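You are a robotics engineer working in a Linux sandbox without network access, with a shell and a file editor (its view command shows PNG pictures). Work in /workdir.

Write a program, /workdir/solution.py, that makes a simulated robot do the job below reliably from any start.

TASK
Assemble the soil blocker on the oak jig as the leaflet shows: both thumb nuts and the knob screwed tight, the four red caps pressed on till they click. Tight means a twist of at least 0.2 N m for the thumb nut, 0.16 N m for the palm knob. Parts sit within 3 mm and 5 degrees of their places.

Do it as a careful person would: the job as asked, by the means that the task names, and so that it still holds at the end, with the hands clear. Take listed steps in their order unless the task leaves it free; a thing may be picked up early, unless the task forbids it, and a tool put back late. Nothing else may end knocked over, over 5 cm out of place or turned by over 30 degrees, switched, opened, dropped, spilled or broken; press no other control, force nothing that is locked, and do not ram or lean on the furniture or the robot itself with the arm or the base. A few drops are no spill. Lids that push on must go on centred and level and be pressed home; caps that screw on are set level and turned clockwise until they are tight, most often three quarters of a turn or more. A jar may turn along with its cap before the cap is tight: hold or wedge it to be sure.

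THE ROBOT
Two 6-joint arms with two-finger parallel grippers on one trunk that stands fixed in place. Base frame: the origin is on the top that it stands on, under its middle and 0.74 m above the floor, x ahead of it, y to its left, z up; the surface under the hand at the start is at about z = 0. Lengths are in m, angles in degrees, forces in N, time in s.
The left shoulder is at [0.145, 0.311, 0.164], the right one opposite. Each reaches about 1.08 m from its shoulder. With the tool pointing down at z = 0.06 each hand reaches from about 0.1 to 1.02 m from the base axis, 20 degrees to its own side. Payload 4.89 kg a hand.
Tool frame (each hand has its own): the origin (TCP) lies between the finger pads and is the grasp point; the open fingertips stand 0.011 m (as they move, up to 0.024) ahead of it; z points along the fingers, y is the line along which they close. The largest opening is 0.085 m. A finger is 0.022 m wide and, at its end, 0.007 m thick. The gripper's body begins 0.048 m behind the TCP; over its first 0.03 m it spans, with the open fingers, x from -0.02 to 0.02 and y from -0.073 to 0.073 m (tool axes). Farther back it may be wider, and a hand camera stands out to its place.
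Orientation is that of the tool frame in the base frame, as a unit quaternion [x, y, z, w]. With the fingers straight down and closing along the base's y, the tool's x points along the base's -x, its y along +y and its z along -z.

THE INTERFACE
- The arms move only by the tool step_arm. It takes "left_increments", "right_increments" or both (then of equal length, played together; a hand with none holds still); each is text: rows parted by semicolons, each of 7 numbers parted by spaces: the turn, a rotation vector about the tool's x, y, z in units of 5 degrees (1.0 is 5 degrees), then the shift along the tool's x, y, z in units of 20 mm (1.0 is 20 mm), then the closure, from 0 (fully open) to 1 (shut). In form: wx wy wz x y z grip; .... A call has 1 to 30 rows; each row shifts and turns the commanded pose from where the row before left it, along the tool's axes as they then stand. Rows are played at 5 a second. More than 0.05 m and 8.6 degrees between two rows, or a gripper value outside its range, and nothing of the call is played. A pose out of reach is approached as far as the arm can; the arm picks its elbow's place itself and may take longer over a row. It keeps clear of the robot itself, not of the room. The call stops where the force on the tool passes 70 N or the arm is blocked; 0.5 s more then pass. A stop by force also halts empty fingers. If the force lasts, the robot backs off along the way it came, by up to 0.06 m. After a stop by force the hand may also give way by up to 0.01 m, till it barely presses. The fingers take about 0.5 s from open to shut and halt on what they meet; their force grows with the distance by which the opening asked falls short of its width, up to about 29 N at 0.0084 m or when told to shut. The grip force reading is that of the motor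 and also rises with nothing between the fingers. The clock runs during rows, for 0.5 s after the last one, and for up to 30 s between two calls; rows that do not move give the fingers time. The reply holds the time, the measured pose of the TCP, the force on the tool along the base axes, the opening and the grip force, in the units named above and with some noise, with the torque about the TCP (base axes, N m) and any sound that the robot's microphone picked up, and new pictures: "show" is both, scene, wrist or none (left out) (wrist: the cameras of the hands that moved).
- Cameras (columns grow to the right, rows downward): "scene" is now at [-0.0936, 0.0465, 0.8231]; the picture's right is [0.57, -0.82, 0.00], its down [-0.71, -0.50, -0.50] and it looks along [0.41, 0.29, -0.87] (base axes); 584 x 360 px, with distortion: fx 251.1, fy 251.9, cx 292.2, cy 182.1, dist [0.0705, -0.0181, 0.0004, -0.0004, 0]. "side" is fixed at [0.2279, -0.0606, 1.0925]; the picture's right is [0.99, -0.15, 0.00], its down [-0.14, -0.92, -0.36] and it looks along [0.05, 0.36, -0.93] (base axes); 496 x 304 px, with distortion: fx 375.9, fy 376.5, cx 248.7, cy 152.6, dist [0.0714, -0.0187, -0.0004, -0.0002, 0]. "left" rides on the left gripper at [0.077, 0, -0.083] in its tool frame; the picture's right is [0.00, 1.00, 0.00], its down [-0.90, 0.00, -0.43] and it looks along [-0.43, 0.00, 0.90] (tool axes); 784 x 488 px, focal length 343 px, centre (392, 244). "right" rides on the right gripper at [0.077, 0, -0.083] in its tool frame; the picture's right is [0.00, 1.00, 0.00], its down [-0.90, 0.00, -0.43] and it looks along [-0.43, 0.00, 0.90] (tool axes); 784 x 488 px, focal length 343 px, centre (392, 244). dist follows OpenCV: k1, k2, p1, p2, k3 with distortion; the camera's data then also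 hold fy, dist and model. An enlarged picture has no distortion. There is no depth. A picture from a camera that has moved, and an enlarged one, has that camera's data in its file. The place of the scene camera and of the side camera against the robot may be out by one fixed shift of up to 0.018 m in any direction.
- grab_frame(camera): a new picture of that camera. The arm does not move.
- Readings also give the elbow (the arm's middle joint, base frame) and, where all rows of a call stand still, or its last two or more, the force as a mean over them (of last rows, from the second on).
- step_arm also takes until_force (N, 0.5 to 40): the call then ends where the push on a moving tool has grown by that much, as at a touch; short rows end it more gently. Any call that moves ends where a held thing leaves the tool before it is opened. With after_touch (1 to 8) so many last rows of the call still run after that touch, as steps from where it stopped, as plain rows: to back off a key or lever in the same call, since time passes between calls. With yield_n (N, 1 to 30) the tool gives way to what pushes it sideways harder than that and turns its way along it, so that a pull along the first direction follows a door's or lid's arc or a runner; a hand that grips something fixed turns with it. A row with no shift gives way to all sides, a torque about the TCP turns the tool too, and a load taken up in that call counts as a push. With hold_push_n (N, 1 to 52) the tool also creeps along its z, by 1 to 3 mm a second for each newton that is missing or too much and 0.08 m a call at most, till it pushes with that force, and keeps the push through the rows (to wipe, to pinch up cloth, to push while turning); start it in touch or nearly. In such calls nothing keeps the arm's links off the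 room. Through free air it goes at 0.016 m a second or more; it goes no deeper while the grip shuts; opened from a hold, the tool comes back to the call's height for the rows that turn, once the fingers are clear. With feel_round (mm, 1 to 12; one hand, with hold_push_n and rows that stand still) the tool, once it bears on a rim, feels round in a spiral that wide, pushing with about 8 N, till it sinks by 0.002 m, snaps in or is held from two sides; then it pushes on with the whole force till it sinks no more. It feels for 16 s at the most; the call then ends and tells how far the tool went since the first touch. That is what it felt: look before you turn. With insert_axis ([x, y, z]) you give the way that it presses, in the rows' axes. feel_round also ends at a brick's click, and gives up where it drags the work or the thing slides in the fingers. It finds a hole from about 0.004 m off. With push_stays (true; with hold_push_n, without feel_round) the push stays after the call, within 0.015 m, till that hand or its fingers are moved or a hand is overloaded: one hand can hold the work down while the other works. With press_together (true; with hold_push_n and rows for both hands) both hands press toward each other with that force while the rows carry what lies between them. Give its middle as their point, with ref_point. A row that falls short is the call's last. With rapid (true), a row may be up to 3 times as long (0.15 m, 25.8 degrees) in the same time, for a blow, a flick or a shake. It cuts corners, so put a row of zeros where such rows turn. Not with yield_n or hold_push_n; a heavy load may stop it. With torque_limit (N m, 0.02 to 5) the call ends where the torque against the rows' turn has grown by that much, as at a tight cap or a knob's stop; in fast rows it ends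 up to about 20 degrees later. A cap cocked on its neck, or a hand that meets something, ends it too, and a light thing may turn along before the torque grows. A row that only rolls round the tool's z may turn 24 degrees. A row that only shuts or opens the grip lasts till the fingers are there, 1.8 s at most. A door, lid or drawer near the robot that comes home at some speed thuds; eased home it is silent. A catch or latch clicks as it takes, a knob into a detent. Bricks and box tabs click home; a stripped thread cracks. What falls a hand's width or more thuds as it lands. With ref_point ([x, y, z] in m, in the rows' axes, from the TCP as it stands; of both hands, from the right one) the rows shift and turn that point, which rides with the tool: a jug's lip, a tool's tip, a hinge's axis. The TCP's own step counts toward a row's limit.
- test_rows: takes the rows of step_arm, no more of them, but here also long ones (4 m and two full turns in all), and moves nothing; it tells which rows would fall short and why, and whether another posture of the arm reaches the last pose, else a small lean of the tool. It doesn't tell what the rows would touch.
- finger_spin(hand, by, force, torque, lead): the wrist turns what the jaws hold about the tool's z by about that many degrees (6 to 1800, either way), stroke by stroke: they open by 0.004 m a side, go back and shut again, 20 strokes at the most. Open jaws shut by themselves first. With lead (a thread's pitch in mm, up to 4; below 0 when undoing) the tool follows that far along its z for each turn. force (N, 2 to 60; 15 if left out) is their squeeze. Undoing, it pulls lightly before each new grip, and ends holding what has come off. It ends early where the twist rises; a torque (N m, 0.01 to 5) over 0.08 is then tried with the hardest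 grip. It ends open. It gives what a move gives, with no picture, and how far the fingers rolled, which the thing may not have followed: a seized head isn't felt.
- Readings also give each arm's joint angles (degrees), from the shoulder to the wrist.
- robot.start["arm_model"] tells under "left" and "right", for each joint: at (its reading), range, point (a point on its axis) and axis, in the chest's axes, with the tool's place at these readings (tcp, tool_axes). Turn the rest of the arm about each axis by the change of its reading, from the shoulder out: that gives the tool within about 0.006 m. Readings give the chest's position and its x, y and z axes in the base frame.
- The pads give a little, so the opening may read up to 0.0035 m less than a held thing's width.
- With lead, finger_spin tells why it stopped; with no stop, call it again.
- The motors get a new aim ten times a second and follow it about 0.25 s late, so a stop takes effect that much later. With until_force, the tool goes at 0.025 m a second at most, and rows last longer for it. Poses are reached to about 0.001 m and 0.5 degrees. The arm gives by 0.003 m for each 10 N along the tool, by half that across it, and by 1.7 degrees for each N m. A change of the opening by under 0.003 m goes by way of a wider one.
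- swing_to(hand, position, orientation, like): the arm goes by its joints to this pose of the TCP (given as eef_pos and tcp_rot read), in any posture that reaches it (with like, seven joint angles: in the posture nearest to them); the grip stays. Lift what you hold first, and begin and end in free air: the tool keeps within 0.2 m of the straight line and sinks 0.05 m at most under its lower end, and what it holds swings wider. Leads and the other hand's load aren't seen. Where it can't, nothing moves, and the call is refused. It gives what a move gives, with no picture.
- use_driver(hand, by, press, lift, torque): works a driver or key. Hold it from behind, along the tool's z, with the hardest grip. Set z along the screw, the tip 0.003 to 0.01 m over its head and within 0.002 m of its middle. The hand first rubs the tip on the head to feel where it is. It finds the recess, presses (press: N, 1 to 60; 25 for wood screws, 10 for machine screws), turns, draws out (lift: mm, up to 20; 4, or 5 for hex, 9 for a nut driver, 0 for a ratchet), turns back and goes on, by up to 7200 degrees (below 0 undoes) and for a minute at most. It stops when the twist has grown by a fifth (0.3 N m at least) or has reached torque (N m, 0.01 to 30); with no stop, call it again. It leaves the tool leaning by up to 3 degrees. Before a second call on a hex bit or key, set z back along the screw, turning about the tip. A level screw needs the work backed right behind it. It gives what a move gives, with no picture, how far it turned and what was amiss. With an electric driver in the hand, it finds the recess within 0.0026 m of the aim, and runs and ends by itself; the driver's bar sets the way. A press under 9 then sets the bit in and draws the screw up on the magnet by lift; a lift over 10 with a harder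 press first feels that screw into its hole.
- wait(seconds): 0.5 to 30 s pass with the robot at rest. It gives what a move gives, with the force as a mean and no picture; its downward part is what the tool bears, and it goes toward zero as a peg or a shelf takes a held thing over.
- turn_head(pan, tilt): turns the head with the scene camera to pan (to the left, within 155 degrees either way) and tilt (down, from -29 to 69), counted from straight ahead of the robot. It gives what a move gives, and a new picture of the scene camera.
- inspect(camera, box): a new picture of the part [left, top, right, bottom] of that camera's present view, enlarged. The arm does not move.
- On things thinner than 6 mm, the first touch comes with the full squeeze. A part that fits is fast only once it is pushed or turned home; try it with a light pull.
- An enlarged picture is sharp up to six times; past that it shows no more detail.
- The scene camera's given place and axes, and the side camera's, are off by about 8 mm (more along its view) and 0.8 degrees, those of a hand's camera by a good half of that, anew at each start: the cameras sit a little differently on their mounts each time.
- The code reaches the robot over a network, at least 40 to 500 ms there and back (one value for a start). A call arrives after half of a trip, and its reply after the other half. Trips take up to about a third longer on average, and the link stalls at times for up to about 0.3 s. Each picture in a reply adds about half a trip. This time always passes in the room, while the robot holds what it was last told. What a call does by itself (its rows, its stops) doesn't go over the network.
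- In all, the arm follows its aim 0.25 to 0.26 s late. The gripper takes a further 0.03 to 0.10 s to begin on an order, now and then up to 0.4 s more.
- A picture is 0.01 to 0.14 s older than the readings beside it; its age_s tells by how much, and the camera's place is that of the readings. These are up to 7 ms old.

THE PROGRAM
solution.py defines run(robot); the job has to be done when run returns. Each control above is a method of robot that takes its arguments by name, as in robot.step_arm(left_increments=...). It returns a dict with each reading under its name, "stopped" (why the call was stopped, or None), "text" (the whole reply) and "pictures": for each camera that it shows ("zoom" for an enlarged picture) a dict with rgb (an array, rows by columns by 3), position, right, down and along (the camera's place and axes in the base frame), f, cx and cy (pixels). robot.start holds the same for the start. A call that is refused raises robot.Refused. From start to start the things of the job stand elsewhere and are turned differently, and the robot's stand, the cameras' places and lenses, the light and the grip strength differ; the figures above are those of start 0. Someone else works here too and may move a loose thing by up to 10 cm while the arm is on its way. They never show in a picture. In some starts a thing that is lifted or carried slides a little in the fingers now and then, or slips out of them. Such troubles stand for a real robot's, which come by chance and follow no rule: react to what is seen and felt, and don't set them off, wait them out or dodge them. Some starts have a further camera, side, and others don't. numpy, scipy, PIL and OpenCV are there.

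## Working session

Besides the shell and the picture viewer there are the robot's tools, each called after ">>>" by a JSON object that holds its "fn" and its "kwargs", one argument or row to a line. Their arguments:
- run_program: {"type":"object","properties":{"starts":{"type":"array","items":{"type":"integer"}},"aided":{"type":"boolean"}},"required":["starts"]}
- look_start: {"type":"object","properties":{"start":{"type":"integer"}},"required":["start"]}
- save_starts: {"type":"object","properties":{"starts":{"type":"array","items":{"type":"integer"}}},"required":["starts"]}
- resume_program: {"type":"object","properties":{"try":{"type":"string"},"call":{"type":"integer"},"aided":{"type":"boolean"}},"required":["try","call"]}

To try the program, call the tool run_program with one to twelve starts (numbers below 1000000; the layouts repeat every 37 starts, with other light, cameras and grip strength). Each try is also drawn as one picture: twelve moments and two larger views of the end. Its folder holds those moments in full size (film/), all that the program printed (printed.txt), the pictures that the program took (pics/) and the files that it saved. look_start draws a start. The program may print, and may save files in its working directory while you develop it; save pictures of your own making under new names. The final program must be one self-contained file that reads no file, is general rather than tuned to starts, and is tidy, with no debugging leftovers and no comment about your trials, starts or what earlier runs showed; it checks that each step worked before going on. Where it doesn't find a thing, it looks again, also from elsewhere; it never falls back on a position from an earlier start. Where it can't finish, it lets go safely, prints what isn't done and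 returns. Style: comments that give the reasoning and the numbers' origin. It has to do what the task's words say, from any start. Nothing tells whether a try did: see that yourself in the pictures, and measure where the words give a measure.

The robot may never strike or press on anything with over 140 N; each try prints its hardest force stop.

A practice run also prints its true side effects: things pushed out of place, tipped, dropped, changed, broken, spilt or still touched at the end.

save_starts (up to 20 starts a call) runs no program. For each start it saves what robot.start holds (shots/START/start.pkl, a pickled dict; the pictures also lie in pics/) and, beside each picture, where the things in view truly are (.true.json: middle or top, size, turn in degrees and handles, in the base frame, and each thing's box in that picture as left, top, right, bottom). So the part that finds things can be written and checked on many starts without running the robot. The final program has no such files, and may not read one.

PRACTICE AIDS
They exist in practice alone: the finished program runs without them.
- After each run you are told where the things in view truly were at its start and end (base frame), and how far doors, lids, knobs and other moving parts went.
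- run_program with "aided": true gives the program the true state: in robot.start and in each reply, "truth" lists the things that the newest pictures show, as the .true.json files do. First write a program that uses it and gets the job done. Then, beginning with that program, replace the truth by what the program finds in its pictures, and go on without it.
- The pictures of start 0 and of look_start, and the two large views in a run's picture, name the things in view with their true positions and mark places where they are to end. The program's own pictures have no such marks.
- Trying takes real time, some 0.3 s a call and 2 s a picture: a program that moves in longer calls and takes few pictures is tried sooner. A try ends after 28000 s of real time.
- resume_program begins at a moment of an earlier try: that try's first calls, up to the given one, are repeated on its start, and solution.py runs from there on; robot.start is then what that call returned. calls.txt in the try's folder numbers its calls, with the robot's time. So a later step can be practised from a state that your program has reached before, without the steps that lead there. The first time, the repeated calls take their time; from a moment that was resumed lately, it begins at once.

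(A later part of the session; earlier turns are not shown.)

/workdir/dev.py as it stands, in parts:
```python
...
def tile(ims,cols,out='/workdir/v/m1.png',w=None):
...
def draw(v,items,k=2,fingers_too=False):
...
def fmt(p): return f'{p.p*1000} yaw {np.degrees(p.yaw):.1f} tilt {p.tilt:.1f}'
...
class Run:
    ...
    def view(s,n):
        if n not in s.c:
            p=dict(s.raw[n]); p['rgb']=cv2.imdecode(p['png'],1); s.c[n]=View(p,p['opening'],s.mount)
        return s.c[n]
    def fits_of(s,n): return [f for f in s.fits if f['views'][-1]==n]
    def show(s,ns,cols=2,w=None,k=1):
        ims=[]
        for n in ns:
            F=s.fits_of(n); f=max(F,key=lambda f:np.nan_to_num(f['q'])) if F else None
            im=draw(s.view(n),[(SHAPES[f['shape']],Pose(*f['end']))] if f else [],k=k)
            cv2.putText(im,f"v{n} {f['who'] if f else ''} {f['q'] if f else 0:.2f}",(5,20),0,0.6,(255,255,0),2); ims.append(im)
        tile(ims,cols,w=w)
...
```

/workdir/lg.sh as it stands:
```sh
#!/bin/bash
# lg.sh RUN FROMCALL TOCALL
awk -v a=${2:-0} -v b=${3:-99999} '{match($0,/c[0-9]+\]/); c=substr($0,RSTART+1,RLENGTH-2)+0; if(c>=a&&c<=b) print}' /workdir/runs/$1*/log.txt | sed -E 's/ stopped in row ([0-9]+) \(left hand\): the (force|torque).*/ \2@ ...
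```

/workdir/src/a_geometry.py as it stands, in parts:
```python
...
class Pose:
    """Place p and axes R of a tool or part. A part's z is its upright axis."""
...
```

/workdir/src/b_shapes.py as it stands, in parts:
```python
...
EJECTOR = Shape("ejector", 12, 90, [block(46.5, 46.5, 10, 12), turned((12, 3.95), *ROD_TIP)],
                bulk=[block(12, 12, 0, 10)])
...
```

```bash
cd /workdir; ./lg.sh 035_start8 150 1200 | grep -v "stroke\|fit refit\|measure" | cut -c1-150 | head -120
```

```text
[ 293 c154] held True slid [ 0.3 -0. -0.2] turn [-0. -0.1 0.2]
[ 293 c154] -> True tool [90.1 6. 0. ] lean 0 w 0.0245
[ 293 c154] insert guide bar
[ 298 c157] held True slid [ 0.2 -0. -0.1] turn [-0.1 0.1 0.2]
[ 314 c165] step: [261.5 417.3 133.4] [0.5, 0.9, -0.9] 0.0245 force@10
[ 314 c165] settle -0.8,-0.2,-0.24 0.3,-0.6,-0.24 -0.3,-0.5,0.41 -0.3,0.6,0.41
[ 314 c165] -> tool [90. 0. -0.2] off [-0.6 -0.7 0.9] click False
[ 325 c170] step thumb nut 0
[ 334 c176] fit close_in thumb nut v40 q0.10 [261.7 130. 8.3] y0.3 t0.0 d[-0.2 -5.8 0. ] true [260. 105. 15.] foot 8 y88.0 t0
[ 334 c176] search thumb nut
[ 356 c188] take_stock 
[ 356 c188] -> bench 0.7 jig [263.3 470.5 0.7] y90.1 t0.0 mould:0 ejector:0 guide bar:0 thumb nut:2 spring:4 press bar:1 cap:4 knob:1
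[ 376 c197] fit examine thumb nut v47 q0.87 [260.8 105.5 8.6] y0.1 t1.5 d[ 0.5 -0.1 0.6] true [260. 105. 15.] foot 8 y88.0 t0
[ 376 c197] -> ['[260.8 105.5 8.6] y0.1 t1.5', '[261.8 72.1 8.3] y0.0 t0.0']
[ 388 c204] fit close_in thumb nut v48 q0.98 [260.7 105.4 8.6] y-0.6 t1.5 d[-0.1 -0.1 -0. ] true [260. 105. 15.] foot 8 y88.0 t0
[ 388 c204] pick thumb nut
[ 395 c209] held True slid [-1.3 -0.1 0.1] turn [ 0. 1.2 -0.3]
[ 395 c209] -> True tool [-75.7 1.4 45.2] lean 45 w 0.0243
[ 395 c209] insert thumb nut
[ 405 c213] held True slid [-1.4 -0.2 -0.1] turn [ 0.1 0.1 -0.3]
[ 410 c216] step: [273. 590.1 148.6] [2.1, -0.6, 0.4] 0.0242 force@5
[ 410 c216] settle 0.8,-0.1,0.21
[ 410 c216] -> tool [ 0.1 0. 44.7] off [ 0.4 -0.1 -0. ] click False
[ 419 c221] tighten thumb nut
[ 419 c223] -> (np.int64(55), 16, -16)
[ 448 c236] settle 0.9,-0.9,0.06 -0.7,-0.1,0.16 -0.2,-0.9,0.16 -0.5,0.1,0.16 -0.9,0.9,0.16 0.4,0.1,0.16 0.5,0.1,0.16 -0.6,-0.7,0.16 -0.2,-1.2,0.16
[ 848 c445] step: [278.2 592. 141.4] [2.1, -0.3, 0.4] 0.0252 torque@3
[ 854 c449] step: [276.5 592. 139.8] [2.1, -0.1, -1.2] 0.0246 torque@3
[ 858 c452] step: [277.3 592.9 139. ] [-0.1, 0.0, -0.1] 0.0241 torque@2
[ 864 c456] step: [278.3 592. 140.1] [0.4, 1.0, 0.4] 0.0246 torque@3
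[ 868 c459] step: [277.9 593.6 141. ] [-0.3, 0.0, -0.7] 0.024 torque@3
[ 872 c462] step: [278.1 592.9 139.3] [-0.2, -0.1, 0.7] 0.024 torque@3
[ 875 c465] step: [278.2 593. 140.8] [-0.2, 0.1, -0.2] 0.024 torque@3
[ 879 c468] step: [278.1 592.9 141.1] [-0.2, 0.1, -0.3] 0.0239 torque@3
[ 883 c471] step: [278. 593.9 139.9] [-0.4, 0.2, 0.8] 0.0242 torque@3
[ 887 c474] step: [278. 593.2 139.8] [-0.8, 1.0, -0.2] 0.024 torque@3
[ 894 c479] -> [264.1 590.5 115.7] y-0.3 t0.0 true [264. 590. 122.] foot 115 y126.0 t0
[ 894 c479] step thumb nut 1
[ 909 c487] fit close_in thumb nut v53 q0.96 [261.9 71.5 8.3] y0.2 t0.1 d[ 0.1 -0.6 0. ] true [264. 590. 122.] foot 115 y126.0 t0
[ 909 c487] pick thumb nut
[ 915 c491] settle -0.8,2.9,-0.14 0.5,0.7,-0.14
[ 918 c494] held True slid [-0.6 -0.2 0.3] turn [0. 0.8 0.3]
[ 918 c494] -> True tool [ 0.1 -0. 45. ] lean 45 w 0.0262
[ 918 c494] insert thumb nut
[ 924 c498] held True slid [-0.6 -0.2 0.3] turn [0. 1.4 0.4]
[ 931 c503] step: [266.3 340.7 147.2] [-0.6, -0.1, -0.3] 0.0262 force@5
[ 931 c503] settle -0.4,-0.8,0.09 -0.6,0.1,0.16 -1.7,-0.3,0.04
[ 931 c503] -> tool [-60.5 0.2 43.7] off [-0.1 -0.3 -0.4] click False
[ 940 c508] tighten thumb nut
[ 940 c510] -> (np.int64(45), -50, -112)
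[ 959 c521] settle -0.9,-1.0,-0.13 -1.2,-1.3,-0.13 0.6,0.1,-0.13 -0.6,0.4,-0.13 -0.4,0.1,-0.13 -0.5,-0.2,-0.13 -0.4,-0.2,-0.13
[ 1202 c625] step: [260.5 341.2 142.8] [-1.0, 1.5, -0.2] 0.0242 torque@9
[ 1217 c634] step: [264.7 339.8 142.5] [0.0, -1.4, -0.2] 0.0239 torque@2
[ 1228 c642] step: [264.2 340. 142.2] [-0.4, -0.2, 1.4] 0.0241 torque@3
[ 1238 c650] step: [265.3 340.2 142.2] [0.5, -1.0, -0.2] 0.0239 torque@3
[ 1251 c658] step: [264.7 340.5 142.5] [1.2, -0.1, -0.4] 0.0238 torque@3
[ 1263 c666] step: [265.4 340.3 141.6] [1.0, -0.1, 0.9] 0.0241 torque@2
[ 1274 c674] step: [264.5 340.6 142.7] [1.0, -0.3, 0.4] 0.0241 torque@3
[ 1286 c682] step: [265.1 339.9 141.9] [1.2, -0.7, 0.0] 0.024 torque@3
[ 1297 c690] step: [265.1 339.6 142.7] [0.4, 0.6, 0.6] 0.0238 torque@2
[ 1307 c698] step: [264.2 339.9 142.8] [-0.8, 0.1, -0.3] 0.0239 torque@3
[ 1318 c706] step: [265.7 339.6 142.5] [-0.7, 0.4, 1.0] 0.0241 torque@3
[ 1329 c714] step: [265. 340. 142.2] [-0.2, -0.8, -0.4] 0.0237 torque@3
[ 1340 c722] step: [265.3 340.3 142.3] [-0.8, -0.6, 0.7] 0.0241 torque@3
[ 1351 c730] step: [264.4 340.1 141.9] [-1.2, -0.5, 0.0] 0.024 torque@2
[ 1362 c738] step: [264.7 340. 141.9] [0.5, -0.4, -1.2] 0.0238 torque@3
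[ 1375 c747] step: [264.2 339.1 141.5] [-0.8, 0.6, 0.9] 0.0244 torque@2
[ 1386 c755] step: [264.6 339.4 142.1] [-0.1, 0.4, 1.0] 0.0238 torque@3
[ 1397 c763] step: [264.7 340.1 142.4] [0.5, -0.6, 0.0] 0.0241 torque@3
[ 1408 c771] step: [265.4 339.9 142.2] [1.9, -0.1, 0.7] 0.0239 torque@3
[ 1421 c780] step: [264.1 339.2 142.7] [1.6, 0.5, -0.6] 0.0242 torque@2
[ 1432 c788] step: [264.5 339.3 142.1] [1.3, 0.5, 0.8] 0.024 torque@3
[ 1444 c796] step: [264.4 339.3 142.4] [0.4, -0.3, 1.1] 0.024 torque@3
[ 1456 c804] step: [264.6 340. 142.2] [1.2, 0.3, -0.3] 0.0239 torque@3
[ 1468 c812] step: [264.7 339.4 142.6] [0.5, -0.5, -0.4] 0.024 torque@3
[ 1473 c815] ! tighten Setback('it does not get tight')
[ 1473 c815] ! step Setback('it does not get tight')
[ 1473 c815] step thumb nut 1
[ 1479 c818] tighten thumb nut
[ 1479 c820] -> (np.int64(45), -50, -112)
[ 1497 c829] settle 0.5,-0.2,0.37 -0.5,-0.9,0.37 -0.1,0.5,0.37 0.4,-0.4,0.37 0.3,-0.3,0.37
[ 1500 c831] step: [263.9 339. 141. ] [0.7, 1.0, -0.5] 0.0243 torque@6
[ 1512 c839] step: [264.8 339. 142.1] [0.2, -0.9, 0.0] 0.0239 torque@3
[ 1525 c847] step: [264.8 340.5 142.7] [-0.2, -1.4, 0.6] 0.024 torque@3
[ 1536 c855] step: [264.4 339.2 142.3] [1.3, -0.7, 0.5] 0.024 torque@3
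[ 1548 c863] step: [264.7 339.9 142.3] [-0.2, -0.4, 0.1] 0.0241 torque@3
[ 1559 c871] step: [264.5 340. 141.8] [1.3, 1.0, -0.9] 0.0241 torque@3
[ 1601 c898] step: [263.9 339.5 142.4] [-0.7, 0.2, 0.6] 0.0245 torque@3
[ 1614 c907] step: [264.1 340.1 141.3] [1.7, 0.8, 0.1] 0.0241 torque@2
[ 1627 c916] step: [264. 339. 142.7] [0.4, 0.6, 0.0] 0.0241 torque@3
[ 1640 c925] step: [263.7 340.1 141.9] [1.4, -1.1, -0.2] 0.0243 torque@3
[ 1652 c934] step: [263.9 339.5 142.2] [-1.2, -0.1, 0.4] 0.024 torque@3
[ 1665 c943] step: [263.4 340.4 141.9] [2.3, 0.0, 0.2] 0.024 torque@3
[ 1678 c952] step: [264.3 339.8 141.5] [1.5, -0.6, 0.9] 0.0239 torque@2
[ 1691 c961] step: [263.9 339.3 142.4] [-0.3, -0.1, 0.0] 0.024 torque@3
[ 1704 c970] step: [264.1 340.2 142.4] [0.5, 0.5, -0.7] 0.0241 torque@3
[ 1716 c979] step: [264.4 340.2 141.8] [0.2, -0.8, 0.0] 0.0242 torque@3
[ 1729 c988] step: [264.1 338.9 142.4] [-1.0, -1.0, 1.2] 0.0245 torque@3
[ 1742 c997] step: [263.8 339.5 142.3] [0.2, -1.0, 0.2] 0.0239 torque@3
[ 1756 c1006] step: [264. 339.3 142.1] [-0.5, 0.7, 0.8] 0.0241 torque@3
[ 1769 c1015] step: [264.1 340.1 142.1] [1.1, -0.8, -0.5] 0.024 torque@2
[ 1783 c1024] step: [263.8 338.9 142.1] [-0.7, 0.0, 0.3] 0.024 torque@3
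[ 1796 c1033] step: [263.6 339.9 141.8] [0.9, 0.3, 0.2] 0.0241 torque@3
[ 1811 c1043] step: [263.3 340.6 142.2] [-1.2, 0.2, -0.3] 0.0244 torque@2
[ 1823 c1052] step: [263.9 339.8 142.3] [-1.2, -0.2, -1.2] 0.0239 torque@3
[ 1840 c1063] -> [262. 349.5 115.7] y-60.5 t0.0 true [265. 589. 122.] foot 115 y127.0 t0
[ 1840 c1063] step spring 0
[ 1857 c1074] fit close_in spring v59 q1.00 [489.3 71.2 8.7] y3.0 t0.3 d[-0.4 0.3 0. ] true [489. 71. 41.] foot 8 y90.0 t0
[ 1857 c1074] pick spring
[ 1862 c1077] settle 2.1,-0.5,-0.10
[ 1866 c1080] held True slid [-0. -0.2 0. ] turn [ 0.1 -0.1 0.2]
[ 1866 c1080] -> True tool [-29.6 -0. 24.7] lean 25 w 0.0144
[ 1866 c1080] insert spring
[ 1873 c1083] held True slid [-0. -0.3 0. ] turn [ 0. -0.1 0.3]
[ 1883 c1086] step: [265. 548.4 179.9] [-0.1, 0.2, -0.7] 0.0144 force@2
[ 1883 c1086] -> tool [-0.2 -0. 24.8] off [-0.4 1.1 -0.2] click False
[ 1890 c1091] step spring 1
[ 1905 c1106] fit close_in spring v65 q1.00 [489.7 135. 8.7] y0.1 t0.2 d[-0.2 0.1 0. ] true [489. 135. 41.] foot 8 y90.0 t0
[ 1905 c1106] pick spring
[ 1913 c1111] held True slid [ 0.2 -0.3 0.1] turn [-0.1 -2.1 0. ]
```

```bash
cd /workdir; W=100 ./lg.sh 035_start8 236 700 | grep "stroke\|torque" | sed -E 's/true.*//; s/\[ ?[0-9]+ c/c/' | awk '{printf "%s | ", $0} END{print ""}' | sed -E 's/stroke /s/g; s/step: \[[^]]*\] \[[^]]*\] [0-9.]+ //g; s/ c \[[^]]*\]//g' | fold -w 3000
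```

```text
c238] s0 twist 0.02 f [-1.9 2.4 4.5] w 0.0258  | c268] s10 twist 0.00 f [-0.4 1. 3.8] w 0.0257  | c298] s20 twist 0.04 f [0.1 0.9 4. ] w 0.0258  | c328] s30 twist -0.01 f [2. 0.6 3.6] w 0.0263  | c358] s40 twist 0.01 f [-1.4 2.5 4. ] w 0.026  | c388] s50 twist -0.03 f [-0.5 -2.7 0.1] w 0.0254  | c418] s60 twist 0.01 f [ 0.5 -0.2 -0.1] w 0.0251  | c445] torque@3 | c445] s69 twist 0.14 f [ 2.1 -0.3 0.4] w 0.0252  | c448] s70 twist 0.24 f [ 1.2 -2.1 0.1] w 0.0246  | c449] torque@3 | c449] s70 twist 0.15 f [ 1.1 -0.5 -0.2] w 0.0246  | c452] torque@2 | c455] s72 twist 0.29 f [ 2. 1.3 -0. ] w 0.0242  | c456] torque@3 | c456] s72 twist 0.11 f [ 2.4 0.1 -0.6] w 0.0246  | c459] torque@3 | c462] torque@3 | c465] torque@3 | c468] torque@3 | c471] torque@3 | c474] torque@3 | c477] s79 twist 0.31 f [1.2 1.9 0.3] w 0.024  | c508] strokes thumb nut | c523] s0 twist -0.08 f [ 0.5 0.2 -0. ] w 0.0253  | c553] s10 twist 0.04 f [-0.1 -0.2 0.2] w 0.0252  | c583] s20 twist 0.04 f [1.4 1.8 0.4] w 0.0256  | c613] s30 twist -0.03 f [-0. -0.2 0.2] w 0.0238  | c625] torque@9 | c630] s35 twist 0.15 f [-0.7 0.3 0.2] w 0.0242  | c631] s35 twist 0.22 f [-1. 0.1 0.5] w 0.0242  | c632] s35 twist 0.19 f [-0.5 -0.7 -2.1] w 0.0242  | c633] s35 twist 0.31 f [-1. -0.6 -0.1] w 0.0241  | c634] torque@2 | c642] torque@3 | c645] s37 twist 0.15 f [-0.2 0.1 0.2] w 0.0259  | c650] torque@3 | c658] torque@3 | c661] s39 twist 0.10 f [-1.1 0.8 0.3] w 0.0254  | c666] torque@2 | c669] s40 twist 0.03 f [-1.4 2.2 0.1] w 0.0255  | c670] s40 twist -0.04 f [-1.4 1. 0.7] w 0.0255  | c671] s40 twist -0.05 f [ 0.6 1.5 -0.1] w 0.025  | c672] s40 twist -0.11 f [ 0.5 2.2 -0.7] w 0.0249  | c673] s40 twist 0.03 f [ 0.6 1.5 -0.5] w 0.0241  | c674] torque@3 | c674] s40 twist -0.15 f [ 1. 0.2 -0.5] w 0.0241  | c677] s41 twist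 0.15 f [-0.8 -0.4 -0. ] w 0.0256  | c681] s41 twist 0.11 f [0.5 0.5 0.4] w 0.024  | c682] torque@3 | c685] s42 twist 0.11 f [-0.4 -2. 0.1] w 0.0259  | c689] s42 twist 0.18 f [2.6 1.2 0.4] w 0.0238  | c690] torque@2 | c693] s43 twist 0.12 f [1.7 3.3 2.6] w 0.0257  | c697] s43 twist 0.16 f [-0. -0.1 0.4] w 0.0239  | c698] torque@3 | 
```

```bash
cd /workdir; W=130 ./lg.sh 035_start2 165 700 | grep -v "measure" | sed -E 's/true \[172.*//; s/\[ ?[0-9]+ c/c/' | head -70
```

```text
c168] settle 0.7,1.1,0.02 -0.5,-0.7,-0.13
c171] fit refit thumb nut v41 q0.96 [149.2 171.5 37.9] y0.6 t0.1 d[-0.6 -0. 0.1] 
c171] held True slid [-0.6 -0. 0.1] turn [0. 0.1 0.2]
c171] -> True tool [ 0.3 -0. 45. ] lean 45 w 0.0244
c171] insert thumb nut
c174] fit refit thumb nut v42 q0.94 [263.1 591.9 150.5] y0.1 t0.2 d[-0.6 0. 0.1] 
c174] held True slid [-0.6 0. 0.1] turn [ 0. -0. 0.3]
c176] step: [274.3 591. 148.3] [0.4, 1.0, 0.0] 0.0241 force@5
c176] -> tool [-0.3 0. 44.8] off [ 0.5 0. -0.5] click False
c181] tighten thumb nut
c181] strokes thumb nut
c183] -> (np.int64(55), 16, -16)
c189] stroke 0 twist 0.01 f [-0.6 -4.6 4.2] w 0.0253 c [262.7 591.7 121.7] 
c219] stroke 10 twist 0.01 f [-0.5 -0.5 4.2] w 0.0261 c [262.6 590.7 120.8] 
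c249] stroke 20 twist 0.02 f [ 1.4 0.1 -0.1] w 0.026 c [262.7 590.5 120. ] 
c279] stroke 30 twist 0.01 f [-0.1 -0.5 4.1] w 0.0262 c [262.9 590.3 119.1] 
c309] stroke 40 twist -0.03 f [0.9 0.4 0.2] w 0.0262 c [262.8 590.3 118.2] 
c339] stroke 50 twist 0.03 f [-1.2 0.7 4. ] w 0.026 c [262.9 590.5 117.3] 
c369] stroke 60 twist -0.01 f [-0.3 1.8 0.2] w 0.0259 c [262.9 590.2 116.4] 
c399] stroke 70 twist 0.02 f [ 1.4 -0.2 0.1] w 0.024 c [263.1 590.3 115.7] 
c405] stroke 72 twist 0.11 f [1.8 0.1 0.6] w 0.0241 c [263.2 590.3 115.7] 
c409] stroke 73 twist 0.15 f [ 0.3 -0.7 0. ] w 0.026 c [263.3 590.3 115.7] 
c410] stroke 73 twist 0.15 f [-0.4 -0.6 0.3] w 0.026 c [263.3 590.3 115.7] 
c415] stroke 73 twist 0.10 f [ 0.5 -0.2 -0.5] w 0.0239 c [263.3 590.3 115.7] 
c418] stroke 74 twist 0.10 f [ 1.9 0.8 -0.1] w 0.0255 c [263.3 590.3 115.7] 
c419] stroke 74 twist 0.14 f [2.6 1.1 0. ] w 0.0263 c [263.3 590.3 115.7] 
c422] stroke 74 twist 0.10 f [ 4.9 -2.7 0.1] w 0.0246 c [263.3 590.3 115.7] 
c423] stroke 74 twist 0.10 f [ 6.8 -3. 0.2] w 0.0245 c [263.3 590.3 115.7] 
c428] stroke 75 twist 0.10 f [ 1.5 -1.6 0.3] w 0.026 c [263.5 590.2 115.7] 
c429] stroke 75 twist 0.13 f [ 2.1 -1.6 -0.1] w 0.0261 c [263.5 590.2 115.7] 
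c432] stroke 75 twist 0.13 f [ 6.5 -3.4 3. ] w 0.0247 c [263.5 590.2 115.7] 
c433] stroke 75 twist 0.14 f [ 7.8 -3.9 2. ] w 0.0246 c [263.5 590.2 115.7] 
c438] stroke 76 twist 0.10 f [2.1 1.2 2.6] w 0.0254 c [263.6 590.2 115.7] 
c439] stroke 76 twist 0.15 f [2.4 0.4 2.9] w 0.0256 c [263.6 590.2 115.7] 
c442] stroke 76 twist 0.15 f [ 9.9 -2.8 5.9] w 0.0229 c [263.6 590.2 115.7] 
c443] stroke 76 twist 0.24 f [11.7 -6.2 5.5] w 0.0225 c [263.6 590.2 115.7] 
c444] stroke 76 twist 0.19 f [12. -5.7 6.1] w 0.022 c [263.6 590.2 115.7] 
c445] stroke 76 twist 0.18 f [13.1 -6.4 5.2] w 0.022 c [263.6 590.2 115.7] 
c448] stroke 77 twist 0.13 f [1.8 3.5 0.1] w 0.0252 c [264.2 589.9 115.7] 
c449] stroke 77 twist 0.17 f [1.5 1.6 0.3] w 0.0256 c [264.2 589.9 115.7] 
c450] stroke 77 twist 0.12 f [ 2.4 -0.5 0.2] w 0.0256 c [264.2 589.9 115.7] 
c452] stroke 77 twist 0.12 f [ 8.7 -4. 3.5] w 0.0234 c [264.2 589.9 115.7] 
c453] stroke 77 twist 0.13 f [ 9.7 -4.1 4.5] w 0.0224 c [264.2 589.9 115.7] 
c454] stroke 77 twist 0.23 f [12.7 -3.6 7.7] w 0.022 c [264.2 589.9 115.7] 
c455] stroke 77 twist 0.21 f [12. -6.5 8.2] w 0.022 c [264.2 589.9 115.7] 
c458] stroke 78 twist 0.15 f [0.9 4.1 0.1] w 0.0255 c [264.8 589.6 115.7] 
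c459] stroke 78 twist 0.12 f [ 1.4 3.8 -0.2] w 0.026 c [264.8 589.6 115.7] 
c460] stroke 78 twist 0.20 f [1.9 2.2 0.1] w 0.026 c [264.8 589.6 115.7] 
c463] stroke 78 twist 0.14 f [ 8.8 -3.3 6.7] w 0.0227 c [264.8 589.6 115.7] 
c464] stroke 78 twist 0.21 f [10.6 -5.5 5.6] w 0.0225 c [264.8 589.6 115.7] 
c465] stroke 78 twist 0.23 f [11.1 -6.6 5.3] w 0.022 c [264.8 589.6 115.7] 
c468] stroke 79 twist 0.19 f [ 0.6 3.7 -0.2] w 0.0249 c [265.4 589.3 115.7] 
c469] stroke 79 twist 0.22 f [-0.2 4.7 1.4] w 0.0254 c [265.4 589.3 115.7] 
c470] stroke 79 twist 0.18 f [ 2.2 3.1 -0.1] w 0.0256 c [265.4 589.3 115.7] 
c473] stroke 79 twist 0.14 f [10.6 -3.6 5.5] w 0.0219 c [265.4 589.3 115.7] 
c474] stroke 79 twist 0.17 f [10.6 -5.3 5.6] w 0.0214 c [265.4 589.3 115.7] 
c475] stroke 79 twist 0.19 f [13.2 -4.6 4.9] w 0.0214 c [265.4 589.3 115.7] 
c478] stroke 80 twist 0.19 f [-0.6 4.6 0.1] w 0.0249 c [266. 589. 115.7] 
c479] stroke 80 twist 0.19 f [0.7 4. 0. ] w 0.0253 c [266. 589. 115.7] 
c480] stroke 80 twist 0.16 f [2.1 3.1 0.1] w 0.0258 c [266. 589. 115.7] 
c481] stroke 80 twist 0.13 f [1.9 2.6 0.3] w 0.0258 c [266. 589. 115.7] 
c482] stroke 80 twist 0.04 f [5. 0.3 4.2] w 0.0223 c [266. 589. 115.7] 
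c483] stroke 80 twist 0.09 f [ 8.1 -3.7 6.3] w 0.0222 c [266. 589. 115.7] 
c484] stroke 80 twist 0.13 f [ 9.9 -2.9 5.5] w 0.0214 c [266. 589. 115.7] 
c485] stroke 80 twist 0.18 f [10.9 -4.5 5.6] w 0.0213 c [266. 589. 115.7] 
c488] stroke 81 twist 0.14 f [-0.9 6.2 1.2] w 0.0249 c [266.6 588.8 115.7] 
c489] stroke 81 twist 0.10 f [-0.5 4.5 -0. ] w 0.025 c [266.6 588.8 115.7] 
c490] stroke 81 twist 0.17 f [2.1 3. 0.3] w 0.025 c [266.6 588.8 115.7] 
c491] stroke 81 twist 0.10 f [2.3 3.7 3.3] w 0.025 c [266.6 588.8 115.7] 
c494] stroke 81 twist 0.14 f [ 8.1 -1.8 5.6] w 0.0221 c [266.6 588.8 115.7] 
```

```bash
cd /workdir; W=150 ./lg.sh 035_start8 1080 1600 | grep -v "settle\|measure rod\|fit close_in [sc]\|^.*pick \|insert [a-z]" | sed -E 's/\[ ?[0-9]+ c/c/' | tail -92; grep -c . runs/035_start8/log.txt
```

```text
c1378] -> True tool [-1.2 0. 25. ] lean 25 w 0.0414
c1381] fit refit knob v110 q0.91 [265.9 471.8 224.8] y-0.6 t2.4 d[ 0.4 -0.3 0.1] 
c1381] held True slid [-0.2 -0.3 0.1] turn [-0. -2.8 -0.4]
c1393] step: [264.4 468.9 254.1] [0.0, 0.1, 0.3] 0.0414 force@4
c1395] fit refit knob v111 q0.98 [264.7 469.4 212.4] y1.4 t3.7 d[ 1.5 -0.3 -0.6] 
c1395] held False slid [ 0.1 -0.3 -0.6] turn [-0. -6.4 0.7]
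c1395] ! insert Setback('it has slid in the fingers')
c1395] ! step Setback('it has slid in the fingers')
c1395] set_down knob
c1398] step: [527.4 522.9 52.9] [0.6, -0.6, 1.1] 0.0414 force@21
c1400] step knob 0
c1403] fit measure press bar v112 q1.00 [263.2 469.4 180.4] y-90.4 t0.0 d[-0.3 0.3 -0.3] true [263. 469. 191.] foot 180 y-90.0 t0
c1403] search knob
c1415] take_stock 
c1415] -> bench 0.7 jig [263.3 470.5 0.7] y90.1 t0.0 mould:0 ejector:0 guide bar:0 thumb nut:0 spring:0 press bar:0 cap:0 knob:1
c1424] fit examine knob v119 q0.95 [520.9 523.2 -0.3] y-2.7 t0.1 d[ 0.2 -0. 0.2] 
c1424] -> ['[520.9 523.2 -0.3] y-2.7 t0.1']
c1429] fit close_in knob v120 q0.94 [520.9 522.8 -0.3] y-3.0 t0.1 d[ 0. -0.4 0. ] 
c1434] fit refit knob v121 q1.00 [520.7 523.1 29.8] y-0.8 t0.3 d[-0.4 -0.2 -0.2] 
c1434] held True slid [-0.4 -0.2 -0.2] turn [-0. -0.2 -0.4]
c1434] -> True tool [-0.3 0. 25.1] lean 25 w 0.0417
c1437] fit refit knob v122 q0.77 [263.5 473. 224.1] y0.2 t0.3 d[-0.3 -0.2 -0.2] 
c1437] held False slid [ 0.6 -0.3 -2.4] turn [ 0. -7.8 -0.1]
c1437] ! insert Setback('it has slid in the fingers')
c1437] ! step Setback('it has slid in the fingers')
c1437] set_down knob
c1440] step: [528.7 521.6 52. ] [1.0, -0.5, 0.8] 0.0417 force@22
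c1442] step knob 0
c1445] fit measure press bar v123 q1.00 [263.2 469.2 180.5] y-90.4 t0.0 d[ 0. -0.2 -0.2] true [263. 469. 191.] foot 180 y-90.0 t0
c1445] search knob
c1457] take_stock 
c1457] -> bench 0.7 jig [263.3 470.5 0.7] y90.1 t0.0 mould:0 ejector:0 guide bar:0 thumb nut:0 spring:0 press bar:0 cap:0 knob:1
c1466] fit examine knob v130 q0.91 [521.1 521.9 -0.2] y-1.3 t0.4 d[ 0.2 -0.1 0.3] 
c1466] -> ['[521.1 521.9 -0.2] y-1.3 t0.4']
c1471] fit close_in knob v131 q0.90 [520.9 521.7 -0.2] y-0.6 t0.4 d[-0.2 -0.2 0. ] 
c1477] fit refit knob v132 q0.94 [520. 521. 28.8] y0.4 t0.3 d[-0.2 -0.2 0.1] 
c1477] held True slid [-0.2 -0.2 0.1] turn [ 0. 0.1 -0.2]
c1477] -> True tool [ 0.7 0.2 24.7] lean 25 w 0.041
c1480] fit refit knob v133 q0.85 [260.4 467.5 226.4] y-3.7 t0.0 d[-1.7 -0.1 -0.5] 
c1480] held True slid [-0.7 -0.2 -3. ] turn [-0.1 -4.4 -0.1]
c1486] step: [266.9 468.3 256.7] [-0.3, 0.1, 0.4] 0.041 force@4
c1486] -> tool [-0.2 0.2 29.5] off [-0.1 -0.6 2.1] click False
c1487] step: [266.9 468.3 256.7] [0.7, -0.7, -0.2] 0.0526 heard: thud
c1491] fit measure knob v134 q0.12 [264.4 464.9 198.5] y-0.3 t0.0 d[ 1.3 -3.7 0. ] 
c1494] fit measure knob v135 q0.21 [261.2 466.8 198.4] y-0.3 t0.0 d[-2. -1.8 -0. ] 
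c1494] ! step Setback('it is not on its seat')
c1494] step knob 0
c1497] fit measure press bar v136 q0.99 [263.2 469. 180.4] y-90.4 t0.0 d[ 0. -0.1 -0.3] true [263. 469. 191.] foot 180 y-90.0 t0
c1497] search knob
c1509] take_stock 
c1509] -> bench 0.7 jig [263.3 470.5 0.7] y90.1 t0.0 mould:0 ejector:0 guide bar:0 thumb nut:0 spring:0 press bar:0 cap:0 knob:0
c1533] take_stock 
c1533] -> bench 0.7 jig [263.3 470.5 0.7] y90.1 t0.0 mould:0 ejector:0 guide bar:0 thumb nut:0 spring:0 press bar:0 cap:0 knob:0
c1534] test: left hand would fall short: row 2 (row 2: the arm would meet the robot's body; short by 0.046 m and 0.0 degrees; no clear posture 
c1535] test: left hand would fall short: row 4 (row 4: the arm would meet the robot's body; short by 0.031 m and 0.0 degrees; no clear posture 
c1536] test: left hand would fall short: row 1, 2 (row 1: the arm would meet the robot's body; short by 0.016 m and 7.0 degrees; no clear postu
c1545] fit examine knob v151 q0.67 [204.1 330.4 11.5] y-164.3 t71.2 d[-0. 0.1 -0.2] 
c1545] -> ['[204.1 330.4 11.5] y-164.3 t71.2']
c1548] test: left hand would fall short: row 2, 3, 4 (row 2: the arm would meet the robot's body; short by 0.04 m and 43.0 degrees; no clear po
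c1550] test: left hand would fall short: row 2, 3, 4 (row 2: the arm would meet the robot's body; short by 0.026 m and 26.0 degrees; no clear p
c1552] test: left hand would fall short: row 2, 3, 4 (row 2: the arm would meet the robot's body; short by 0.04 m and 43.0 degrees; no clear po
c1554] test: left hand would fall short: row 2, 3, 4 (row 2: the arm would meet the robot's body; short by 0.026 m and 26.0 degrees; no clear p
c1554] ! step Setback('it lies where the hand cannot take it')
c1554] step knob 0
c1557] fit measure press bar v152 q1.00 [263.2 469.2 180.4] y-90.4 t0.0 d[ 0. 0.2 -0.3] true [263. 469. 191.] foot 180 y-90.0 t0
c1560] test: left hand would fall short: row 1, 2 (row 1: the arm would meet the robot's body; short by 0.116 m and 50.0 degrees; no clear post
c1562] test: left hand would fall short: row 1, 2 (row 1: the arm would meet the robot's body; short by 0.092 m and 37.0 degrees; no clear post
c1564] test: left hand would fall short: row 1, 2 (row 1: the arm would meet the robot's body; short by 0.116 m and 50.0 degrees; no clear post
c1566] test: left hand would fall short: row 1, 2 (row 1: the arm would meet the robot's body; short by 0.092 m and 37.0 degrees; no clear post
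c1566] ! step Setback('it lies where the hand cannot take it')
c1566] step knob 0
c1567] fit measure press bar v153 q1.00 [263.2 469.2 180.4] y-90.4 t0.0 d[-0. -0. -0.3] true [263. 469. 191.] foot 180 y-90.0 t0
c1570] test: left hand would fall short: row 1, 2 (row 1: the arm would meet the robot's body; short by 0.116 m and 50.0 degrees; no clear post
c1572] test: left hand would fall short: row 1, 2 (row 1: the arm would meet the robot's body; short by 0.092 m and 37.0 degrees; no clear post
c1574] test: left hand would fall short: row 1, 2 (row 1: the arm would meet the robot's body; short by 0.116 m and 50.0 degrees; no clear post
c1576] test: left hand would fall short: row 1, 2 (row 1: the arm would meet the robot's body; short by 0.092 m and 37.0 degrees; no clear post
c1576] ! step Setback('it lies where the hand cannot take it')
c1576] step knob 0
c1577] fit measure press bar v154 q1.00 [263.3 469.2 180.4] y-90.4 t0.0 d[ 0. 0. -0.3] true [263. 469. 191.] foot 180 y-90.0 t0
c1580] test: left hand would fall short: row 1, 2 (row 1: the arm would meet the robot's body; short by 0.116 m and 50.0 degrees; no clear post
c1582] test: left hand would fall short: row 1, 2 (row 1: the arm would meet the robot's body; short by 0.092 m and 37.0 degrees; no clear post
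c1584] test: left hand would fall short: row 1, 2 (row 1: the arm would meet the robot's body; short by 0.116 m and 50.0 degrees; no clear post
c1586] test: left hand would fall short: row 1, 2 (row 1: the arm would meet the robot's body; short by 0.092 m and 37.0 degrees; no clear post
c1586] ! step Setback('it lies where the hand cannot take it')
c1586] step knob 0
c1587] fit measure press bar v155 q1.00 [263.3 469.2 180.5] y-90.4 t0.0 d[-0. -0. -0.3] true [263. 469. 191.] foot 180 y-90.0 t0
c1590] test: left hand would fall short: row 1, 2 (row 1: the arm would meet the robot's body; short by 0.116 m and 50.0 degrees; no clear post
c1592] test: left hand would fall short: row 1, 2 (row 1: the arm would meet the robot's body; short by 0.092 m and 37.0 degrees; no clear post
c1594] test: left hand would fall short: row 1, 2 (row 1: the arm would meet the robot's body; short by 0.116 m and 50.0 degrees; no clear post
c1596] test: left hand would fall short: row 1, 2 (row 1: the arm would meet the robot's body; short by 0.092 m and 37.0 degrees; no clear post
c1596] ! step Setback('it lies where the hand cannot take it')
c1597] end cpu 602.151440163
564
```

View /workdir/runs/035_start8/film.png

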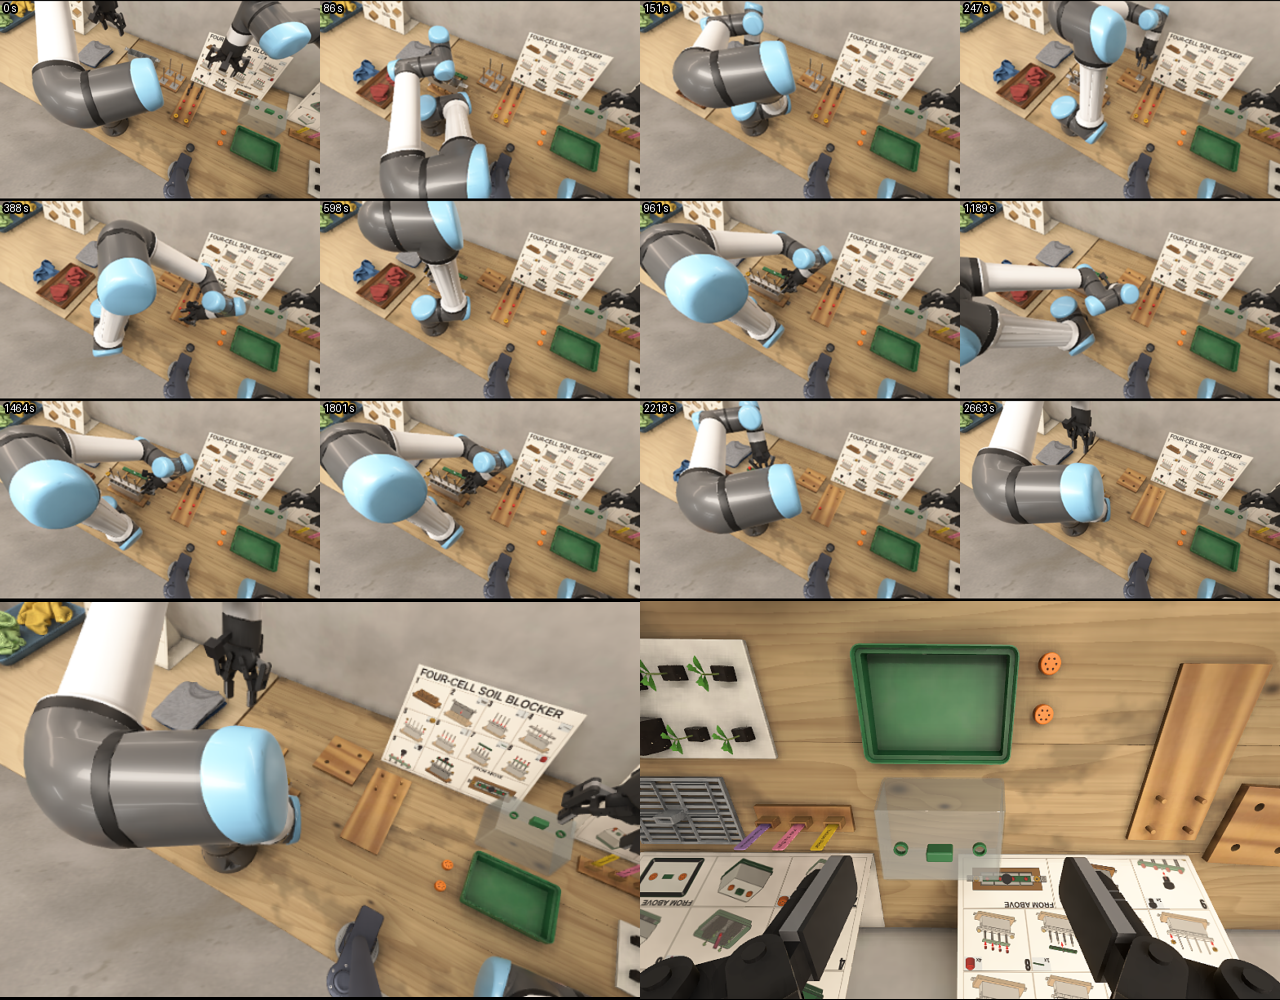

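```bash
cd /workdir; W=130 ./lg.sh 035_start8 1080 1380 | grep "\-> tool\|heard\|step:\|press_home\|!\|measure [^r]\|held" | sed -E 's/\[ ?[0-9]+ c/c/; s/true.*//' | head -70; python -c "
from dev import *
R=Run('035_start8'); R.show([109,111,122,133],2,w=600)"
```

```text
c1080] held True slid [-0. -0.2 0. ] turn [ 0.1 -0.1 0.2]
c1083] held True slid [-0. -0.3 0. ] turn [ 0. -0.1 0.3]
c1086] step: [265. 548.4 179.9] [-0.1, 0.2, -0.7] 0.0144 force@2
c1086] -> tool [-0.2 -0. 24.8] off [-0.4 1.1 -0.2] click False
c1091] fit measure spring v62 q0.96 [263.1 548. 115.7] y-0.3 t0.0 d[ 0. -0.5 0. ] 
c1111] held True slid [ 0.2 -0.3 0.1] turn [-0.1 -2.1 0. ]
c1116] held True slid [-0.2 -0.2 0. ] turn [ 0.1 -0.2 0.1]
c1120] step: [261.8 491.7 177.8] [-0.5, 0.0, 1.1] 0.0146 force@30
c1120] -> tool [-60. 0. 24.9] off [-0.6 -0.9 0.1] click False
c1125] fit measure spring v68 q1.00 [261.3 493.5 115.9] y-60.1 t0.0 d[ 0.3 -0.6 0.1] 
c1143] held True slid [-0.1 -0.3 0.3] turn [-0. -0.3 -0.7]
c1146] held True slid [-0.2 -0.3 0.3] turn [ 0.1 -0.3 -0.8]
c1151] step: [265.5 444. 176.6] [-0.1, -0.4, -0.3] 0.0144 force@3
c1151] -> tool [ 0.6 0.1 30. ] off [ 0.4 -0.1 -1.4] click False
c1156] fit measure spring v73 q1.00 [263.7 444.3 115.8] y0.0 t0.0 d[ 0. -0. 0.1] 
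c1173] held True slid [-0. -0.2 -0. ] turn [-0.2 -0.3 -0.1]
c1178] held True slid [ 0. -0.2 -0. ] turn [-0.1 -0.3 -0.1]
c1183] step: [264.2 392.4 178.5] [1.1, 0.4, 0.3] 0.0144 force@30
c1183] -> tool [-19.7 0.3 25.4] off [-0.1 -0.1 0.6] click False
c1188] fit measure spring v78 q0.99 [263. 393. 115.8] y-20.1 t0.0 d[ 0.6 -0.5 0. ] 
c1203] held True slid [-0.6 -0.2 -0.3] turn [ 0.1 -0.3 -0.2]
c1206] held True slid [-0.6 -0.2 -0.3] turn [ 0.1 -0.4 -0.2]
c1213] step: [262.3 467.2 207.5] [0.4, -0.2, 0.0] 0.0239 force@10
c1213] -> tool [-89.6 -0. 10.5] off [-0.1 -0.4 -0.6] click False
c1218] fit measure press bar v86 q0.95 [263. 469.2 180.5] y-89.7 t0.0 d[ 0.3 -0.3 -0.2] 
c1234] held True slid [-0.1 -0.1 -0.2] turn [ 0.2 -1.1 0.6]
c1237] held True slid [-0.1 -0.2 -0.1] turn [ 0.2 -0.4 0.3]
c1244] step: [265.5 547.3 222.6] [-0.2, 0.1, 1.4] 0.0161 heard: snap force@7
c1244] -> tool [-0.3 -0.3 25.3] off [ 0.1 0. -0.1] click True
c1249] fit measure cap v91 q1.00 [263.2 547.1 191.7] y0.0 t0.0 d[-0.2 -0.2 0. ] 
c1269] held True slid [ 0. -0.2 -0.2] turn [-0.1 -0.9 0.3]
c1273] held True slid [ 0.1 -0.2 -0.2] turn [ 0. -0.2 0.3]
c1285] step: [265. 493.2 221.4] [0.1, 0.6, -0.4] 0.0159 heard: snap force@6
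c1285] -> tool [-30.5 -0.3 25.2] off [ 0.7 0. -0.3] click True
c1290] fit measure cap v96 q1.00 [262.9 494.3 191.8] y-30.2 t0.0 d[-0.5 -0.2 0.1] 
c1313] held True slid [-0.1 -0.2 -0.1] turn [-0.1 -1.7 -0.1]
c1317] held True slid [ 1.9 -0. 0.1] turn [-0.1 5.1 0.2]
c1329] step: [264.8 444.7 220.6] [-0.2, 0.1, -0.6] 0.0157 heard: snap force@6
c1329] -> tool [40.1 -0.3 29.8] off [ 1.7 -0. -0. ] click True
c1334] fit measure cap v101 q1.00 [263.7 444.2 191.9] y40.4 t0.0 d[-1.3 -0.2 0.1] 
c1352] held True slid [-0.1 -0.2 -0.2] turn [-0.1 -1.2 0.3]
c1355] held True slid [-0.1 -0.2 -0.2] turn [-0.1 -0.6 0.2]
c1358] step: [263.6 393.1 222.8] [0.0, 0.5, -2.0] 0.016 heard: snap force@6
c1358] -> tool [-0.1 -0.1 25.7] off [-0.7 -0.6 0.6] click True
c1363] fit measure cap v106 q1.00 [262. 393.5 191.7] y0.0 t0.0 d[ 0.1 0.3 -0. ] 
c1366] fit measure press bar v107 q1.00 [263.5 469.1 180.4] y-90.4 t0.0 d[ 0.5 -0.1 -0.4] 
c1378] held True slid [-0.6 -0.2 0.7] turn [ 0. -0.4 -0.1]
```

View /workdir/v/m1.png

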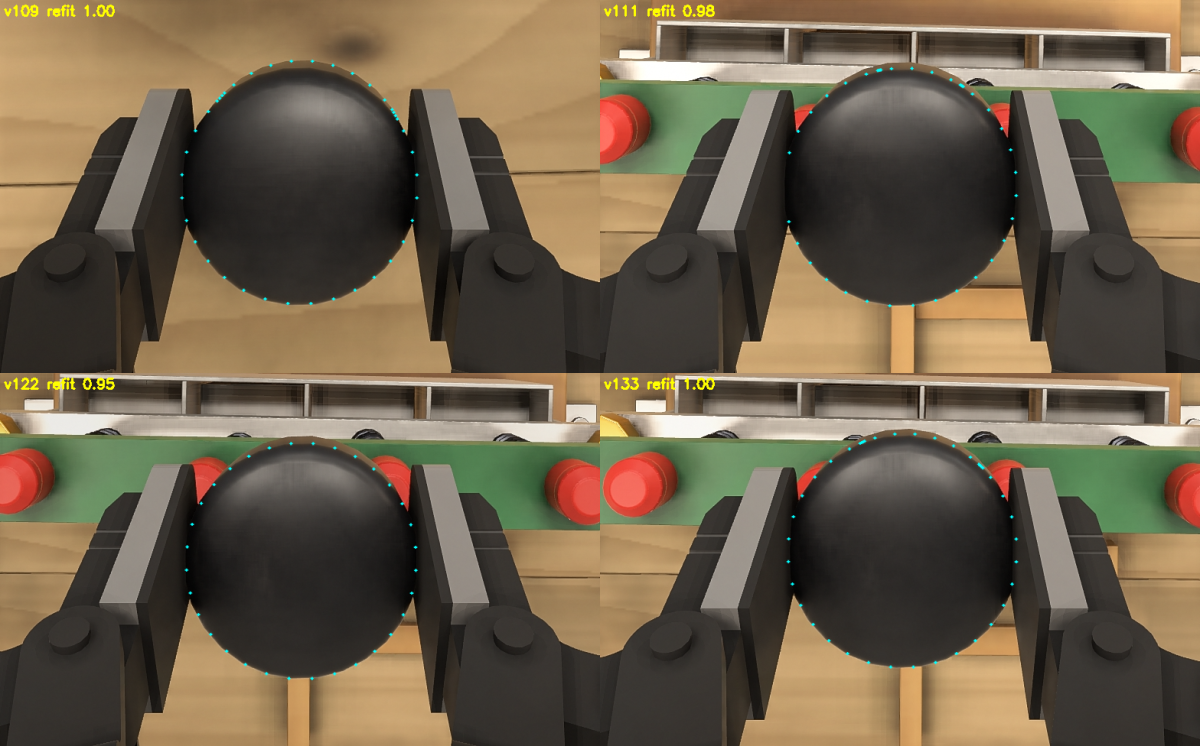

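```bash
cd /workdir; W=150 ./lg.sh 035_start0 140 200 | sed -E 's/\[ ?[0-9]+ c/c/' | head -30; python -c "
from dev import *
R=Run('035_start0'); print(len(R.raw)); print([(i,round(r['t'])) for i,r in enumerate(R.raw)][28:45])
tile([R.view(n).rgb for n in (33,34,35,36)],2,w=600)"
```

```text
c148] take_stock 
c148] -> bench 0.5 jig [262.6 469.6 0.5] y90.1 t0.0 mould:0 ejector:0 guide bar:1 thumb nut:2 spring:4 press bar:1 cap:4 knob:1
c157] fit examine ejector v38 q0.46 [578.3 209.4 40.5] y-32.8 t104.3 d[ 1. 2.5 -3.7] true [540. 152. 21.] foot -20 y57.0 t105
c181] take_stock 
c181] -> bench 0.5 jig [262.6 469.6 0.5] y90.1 t0.0 mould:0 ejector:0 guide bar:1 thumb nut:2 spring:4 press bar:1 cap:4 knob:1
c181] -> []
c181] ! step Setback('it was not found')
c181] step ejector 3
c184] fit measure mould v47 q0.86 [262.6 469.5 20.1] y-90.2 t0.0 d[-0. -0.1 -0.4] true [263. 470. 73.] foot 20 y-90.0 t0
c184] search ejector
103
[(28, 228), (29, 237), (30, 249), (31, 260), (32, 266), (33, 273), (34, 278), (35, 284), (36, 318), (37, 326), (38, 331), (39, 338), (40, 343), (41, 349), (42, 354), (43, 359), (44, 365)]
```

View /workdir/v/m1.png

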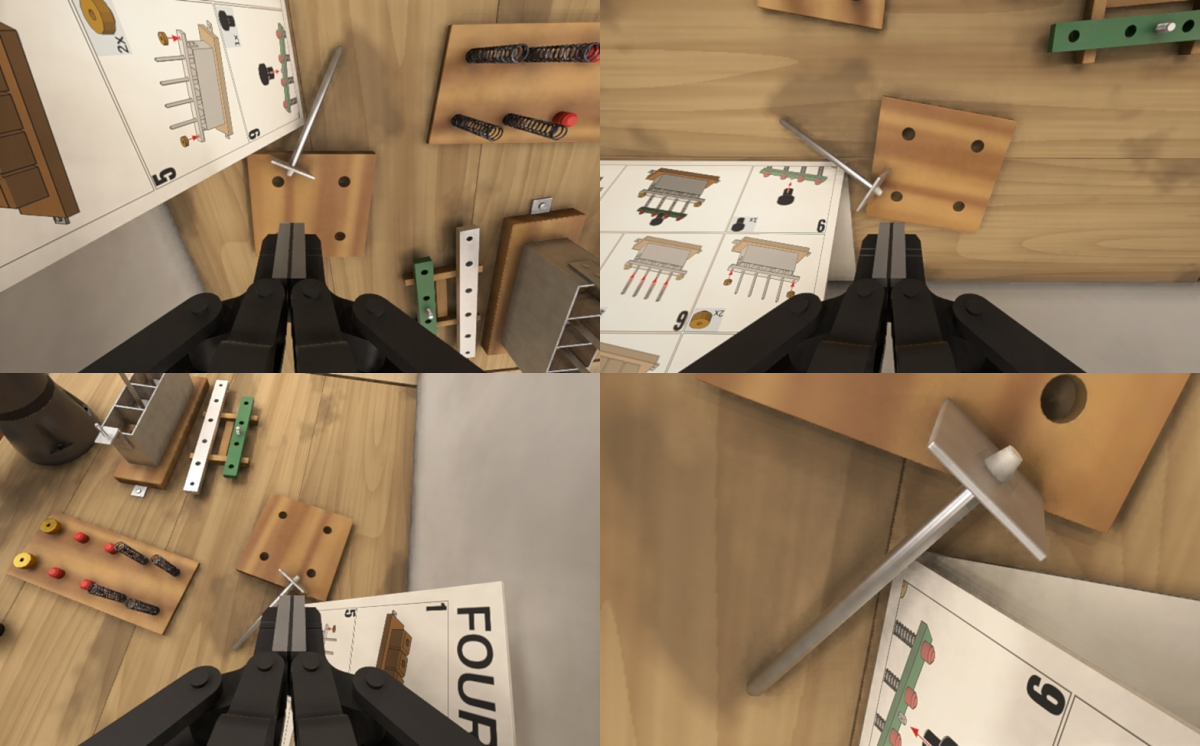

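```bash
cd /workdir; W=150 ./lg.sh 035_start0 120 147 | sed -E 's/\[ ?[0-9]+ c/c/' | tail -12; sed -n 128,136p runs/035_start0/calls.txt; python -c "
from dev import *
R=Run('035_start0'); f=R.fits_of(38)[0]; print(f['views'],fmt(Pose(*f['start'])))
tile([draw(R.view(n),[(EJECTOR,Pose(*f['end']))],k=1) for n in f['views']],2)"
```

```text
c123] pick ejector
c128] settle -0.7,-0.9,-0.03 -0.7,-0.9,-0.03 -1.0,-0.3,-0.03
c131] fit refit ejector v30 q0.95 [594.4 224.4 34.6] y79.6 t0.3 d[ 0.1 -0.5 0.2] true [594. 225. 106.] foot 35 y-100.0 t0
c131] held True slid [-0.1 -0.1 0.2] turn [-0.1 0.5 -0.7]
c131] -> True tool [80.2 -0. 25.1] lean 25 w 0.008
c131] insert ejector
c133] step: [593.5 227.6 362.7] [1.0, 0.0, -0.4] 0.0 heard: thud stopped in row 11 (left hand): the held thing left the tool; the commanded pose
c133] ! insert Dropped()
c133] ! step Dropped()
c133] step ejector 3
c136] fit measure mould v31 q0.86 [262.6 469.6 20.1] y-90.2 t0.0 d[-0.1 -0.1 -0.4] true [263. 470. 73.] foot 20 y-90.0 t0
c136] search ejector
128 245.4 s step_arm
129 246.8 s step_arm
130 248.8 s step_arm
131 249.0 s inspect
132 249.5 s test_rows
133 252.8 s step_arm
134 253.6 s test_rows
135 259.6 s step_arm
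136 259.9 s inspect
[36, 37, 38] [577.57 208.15  38.61] yaw -32.7 tilt 99.6
```

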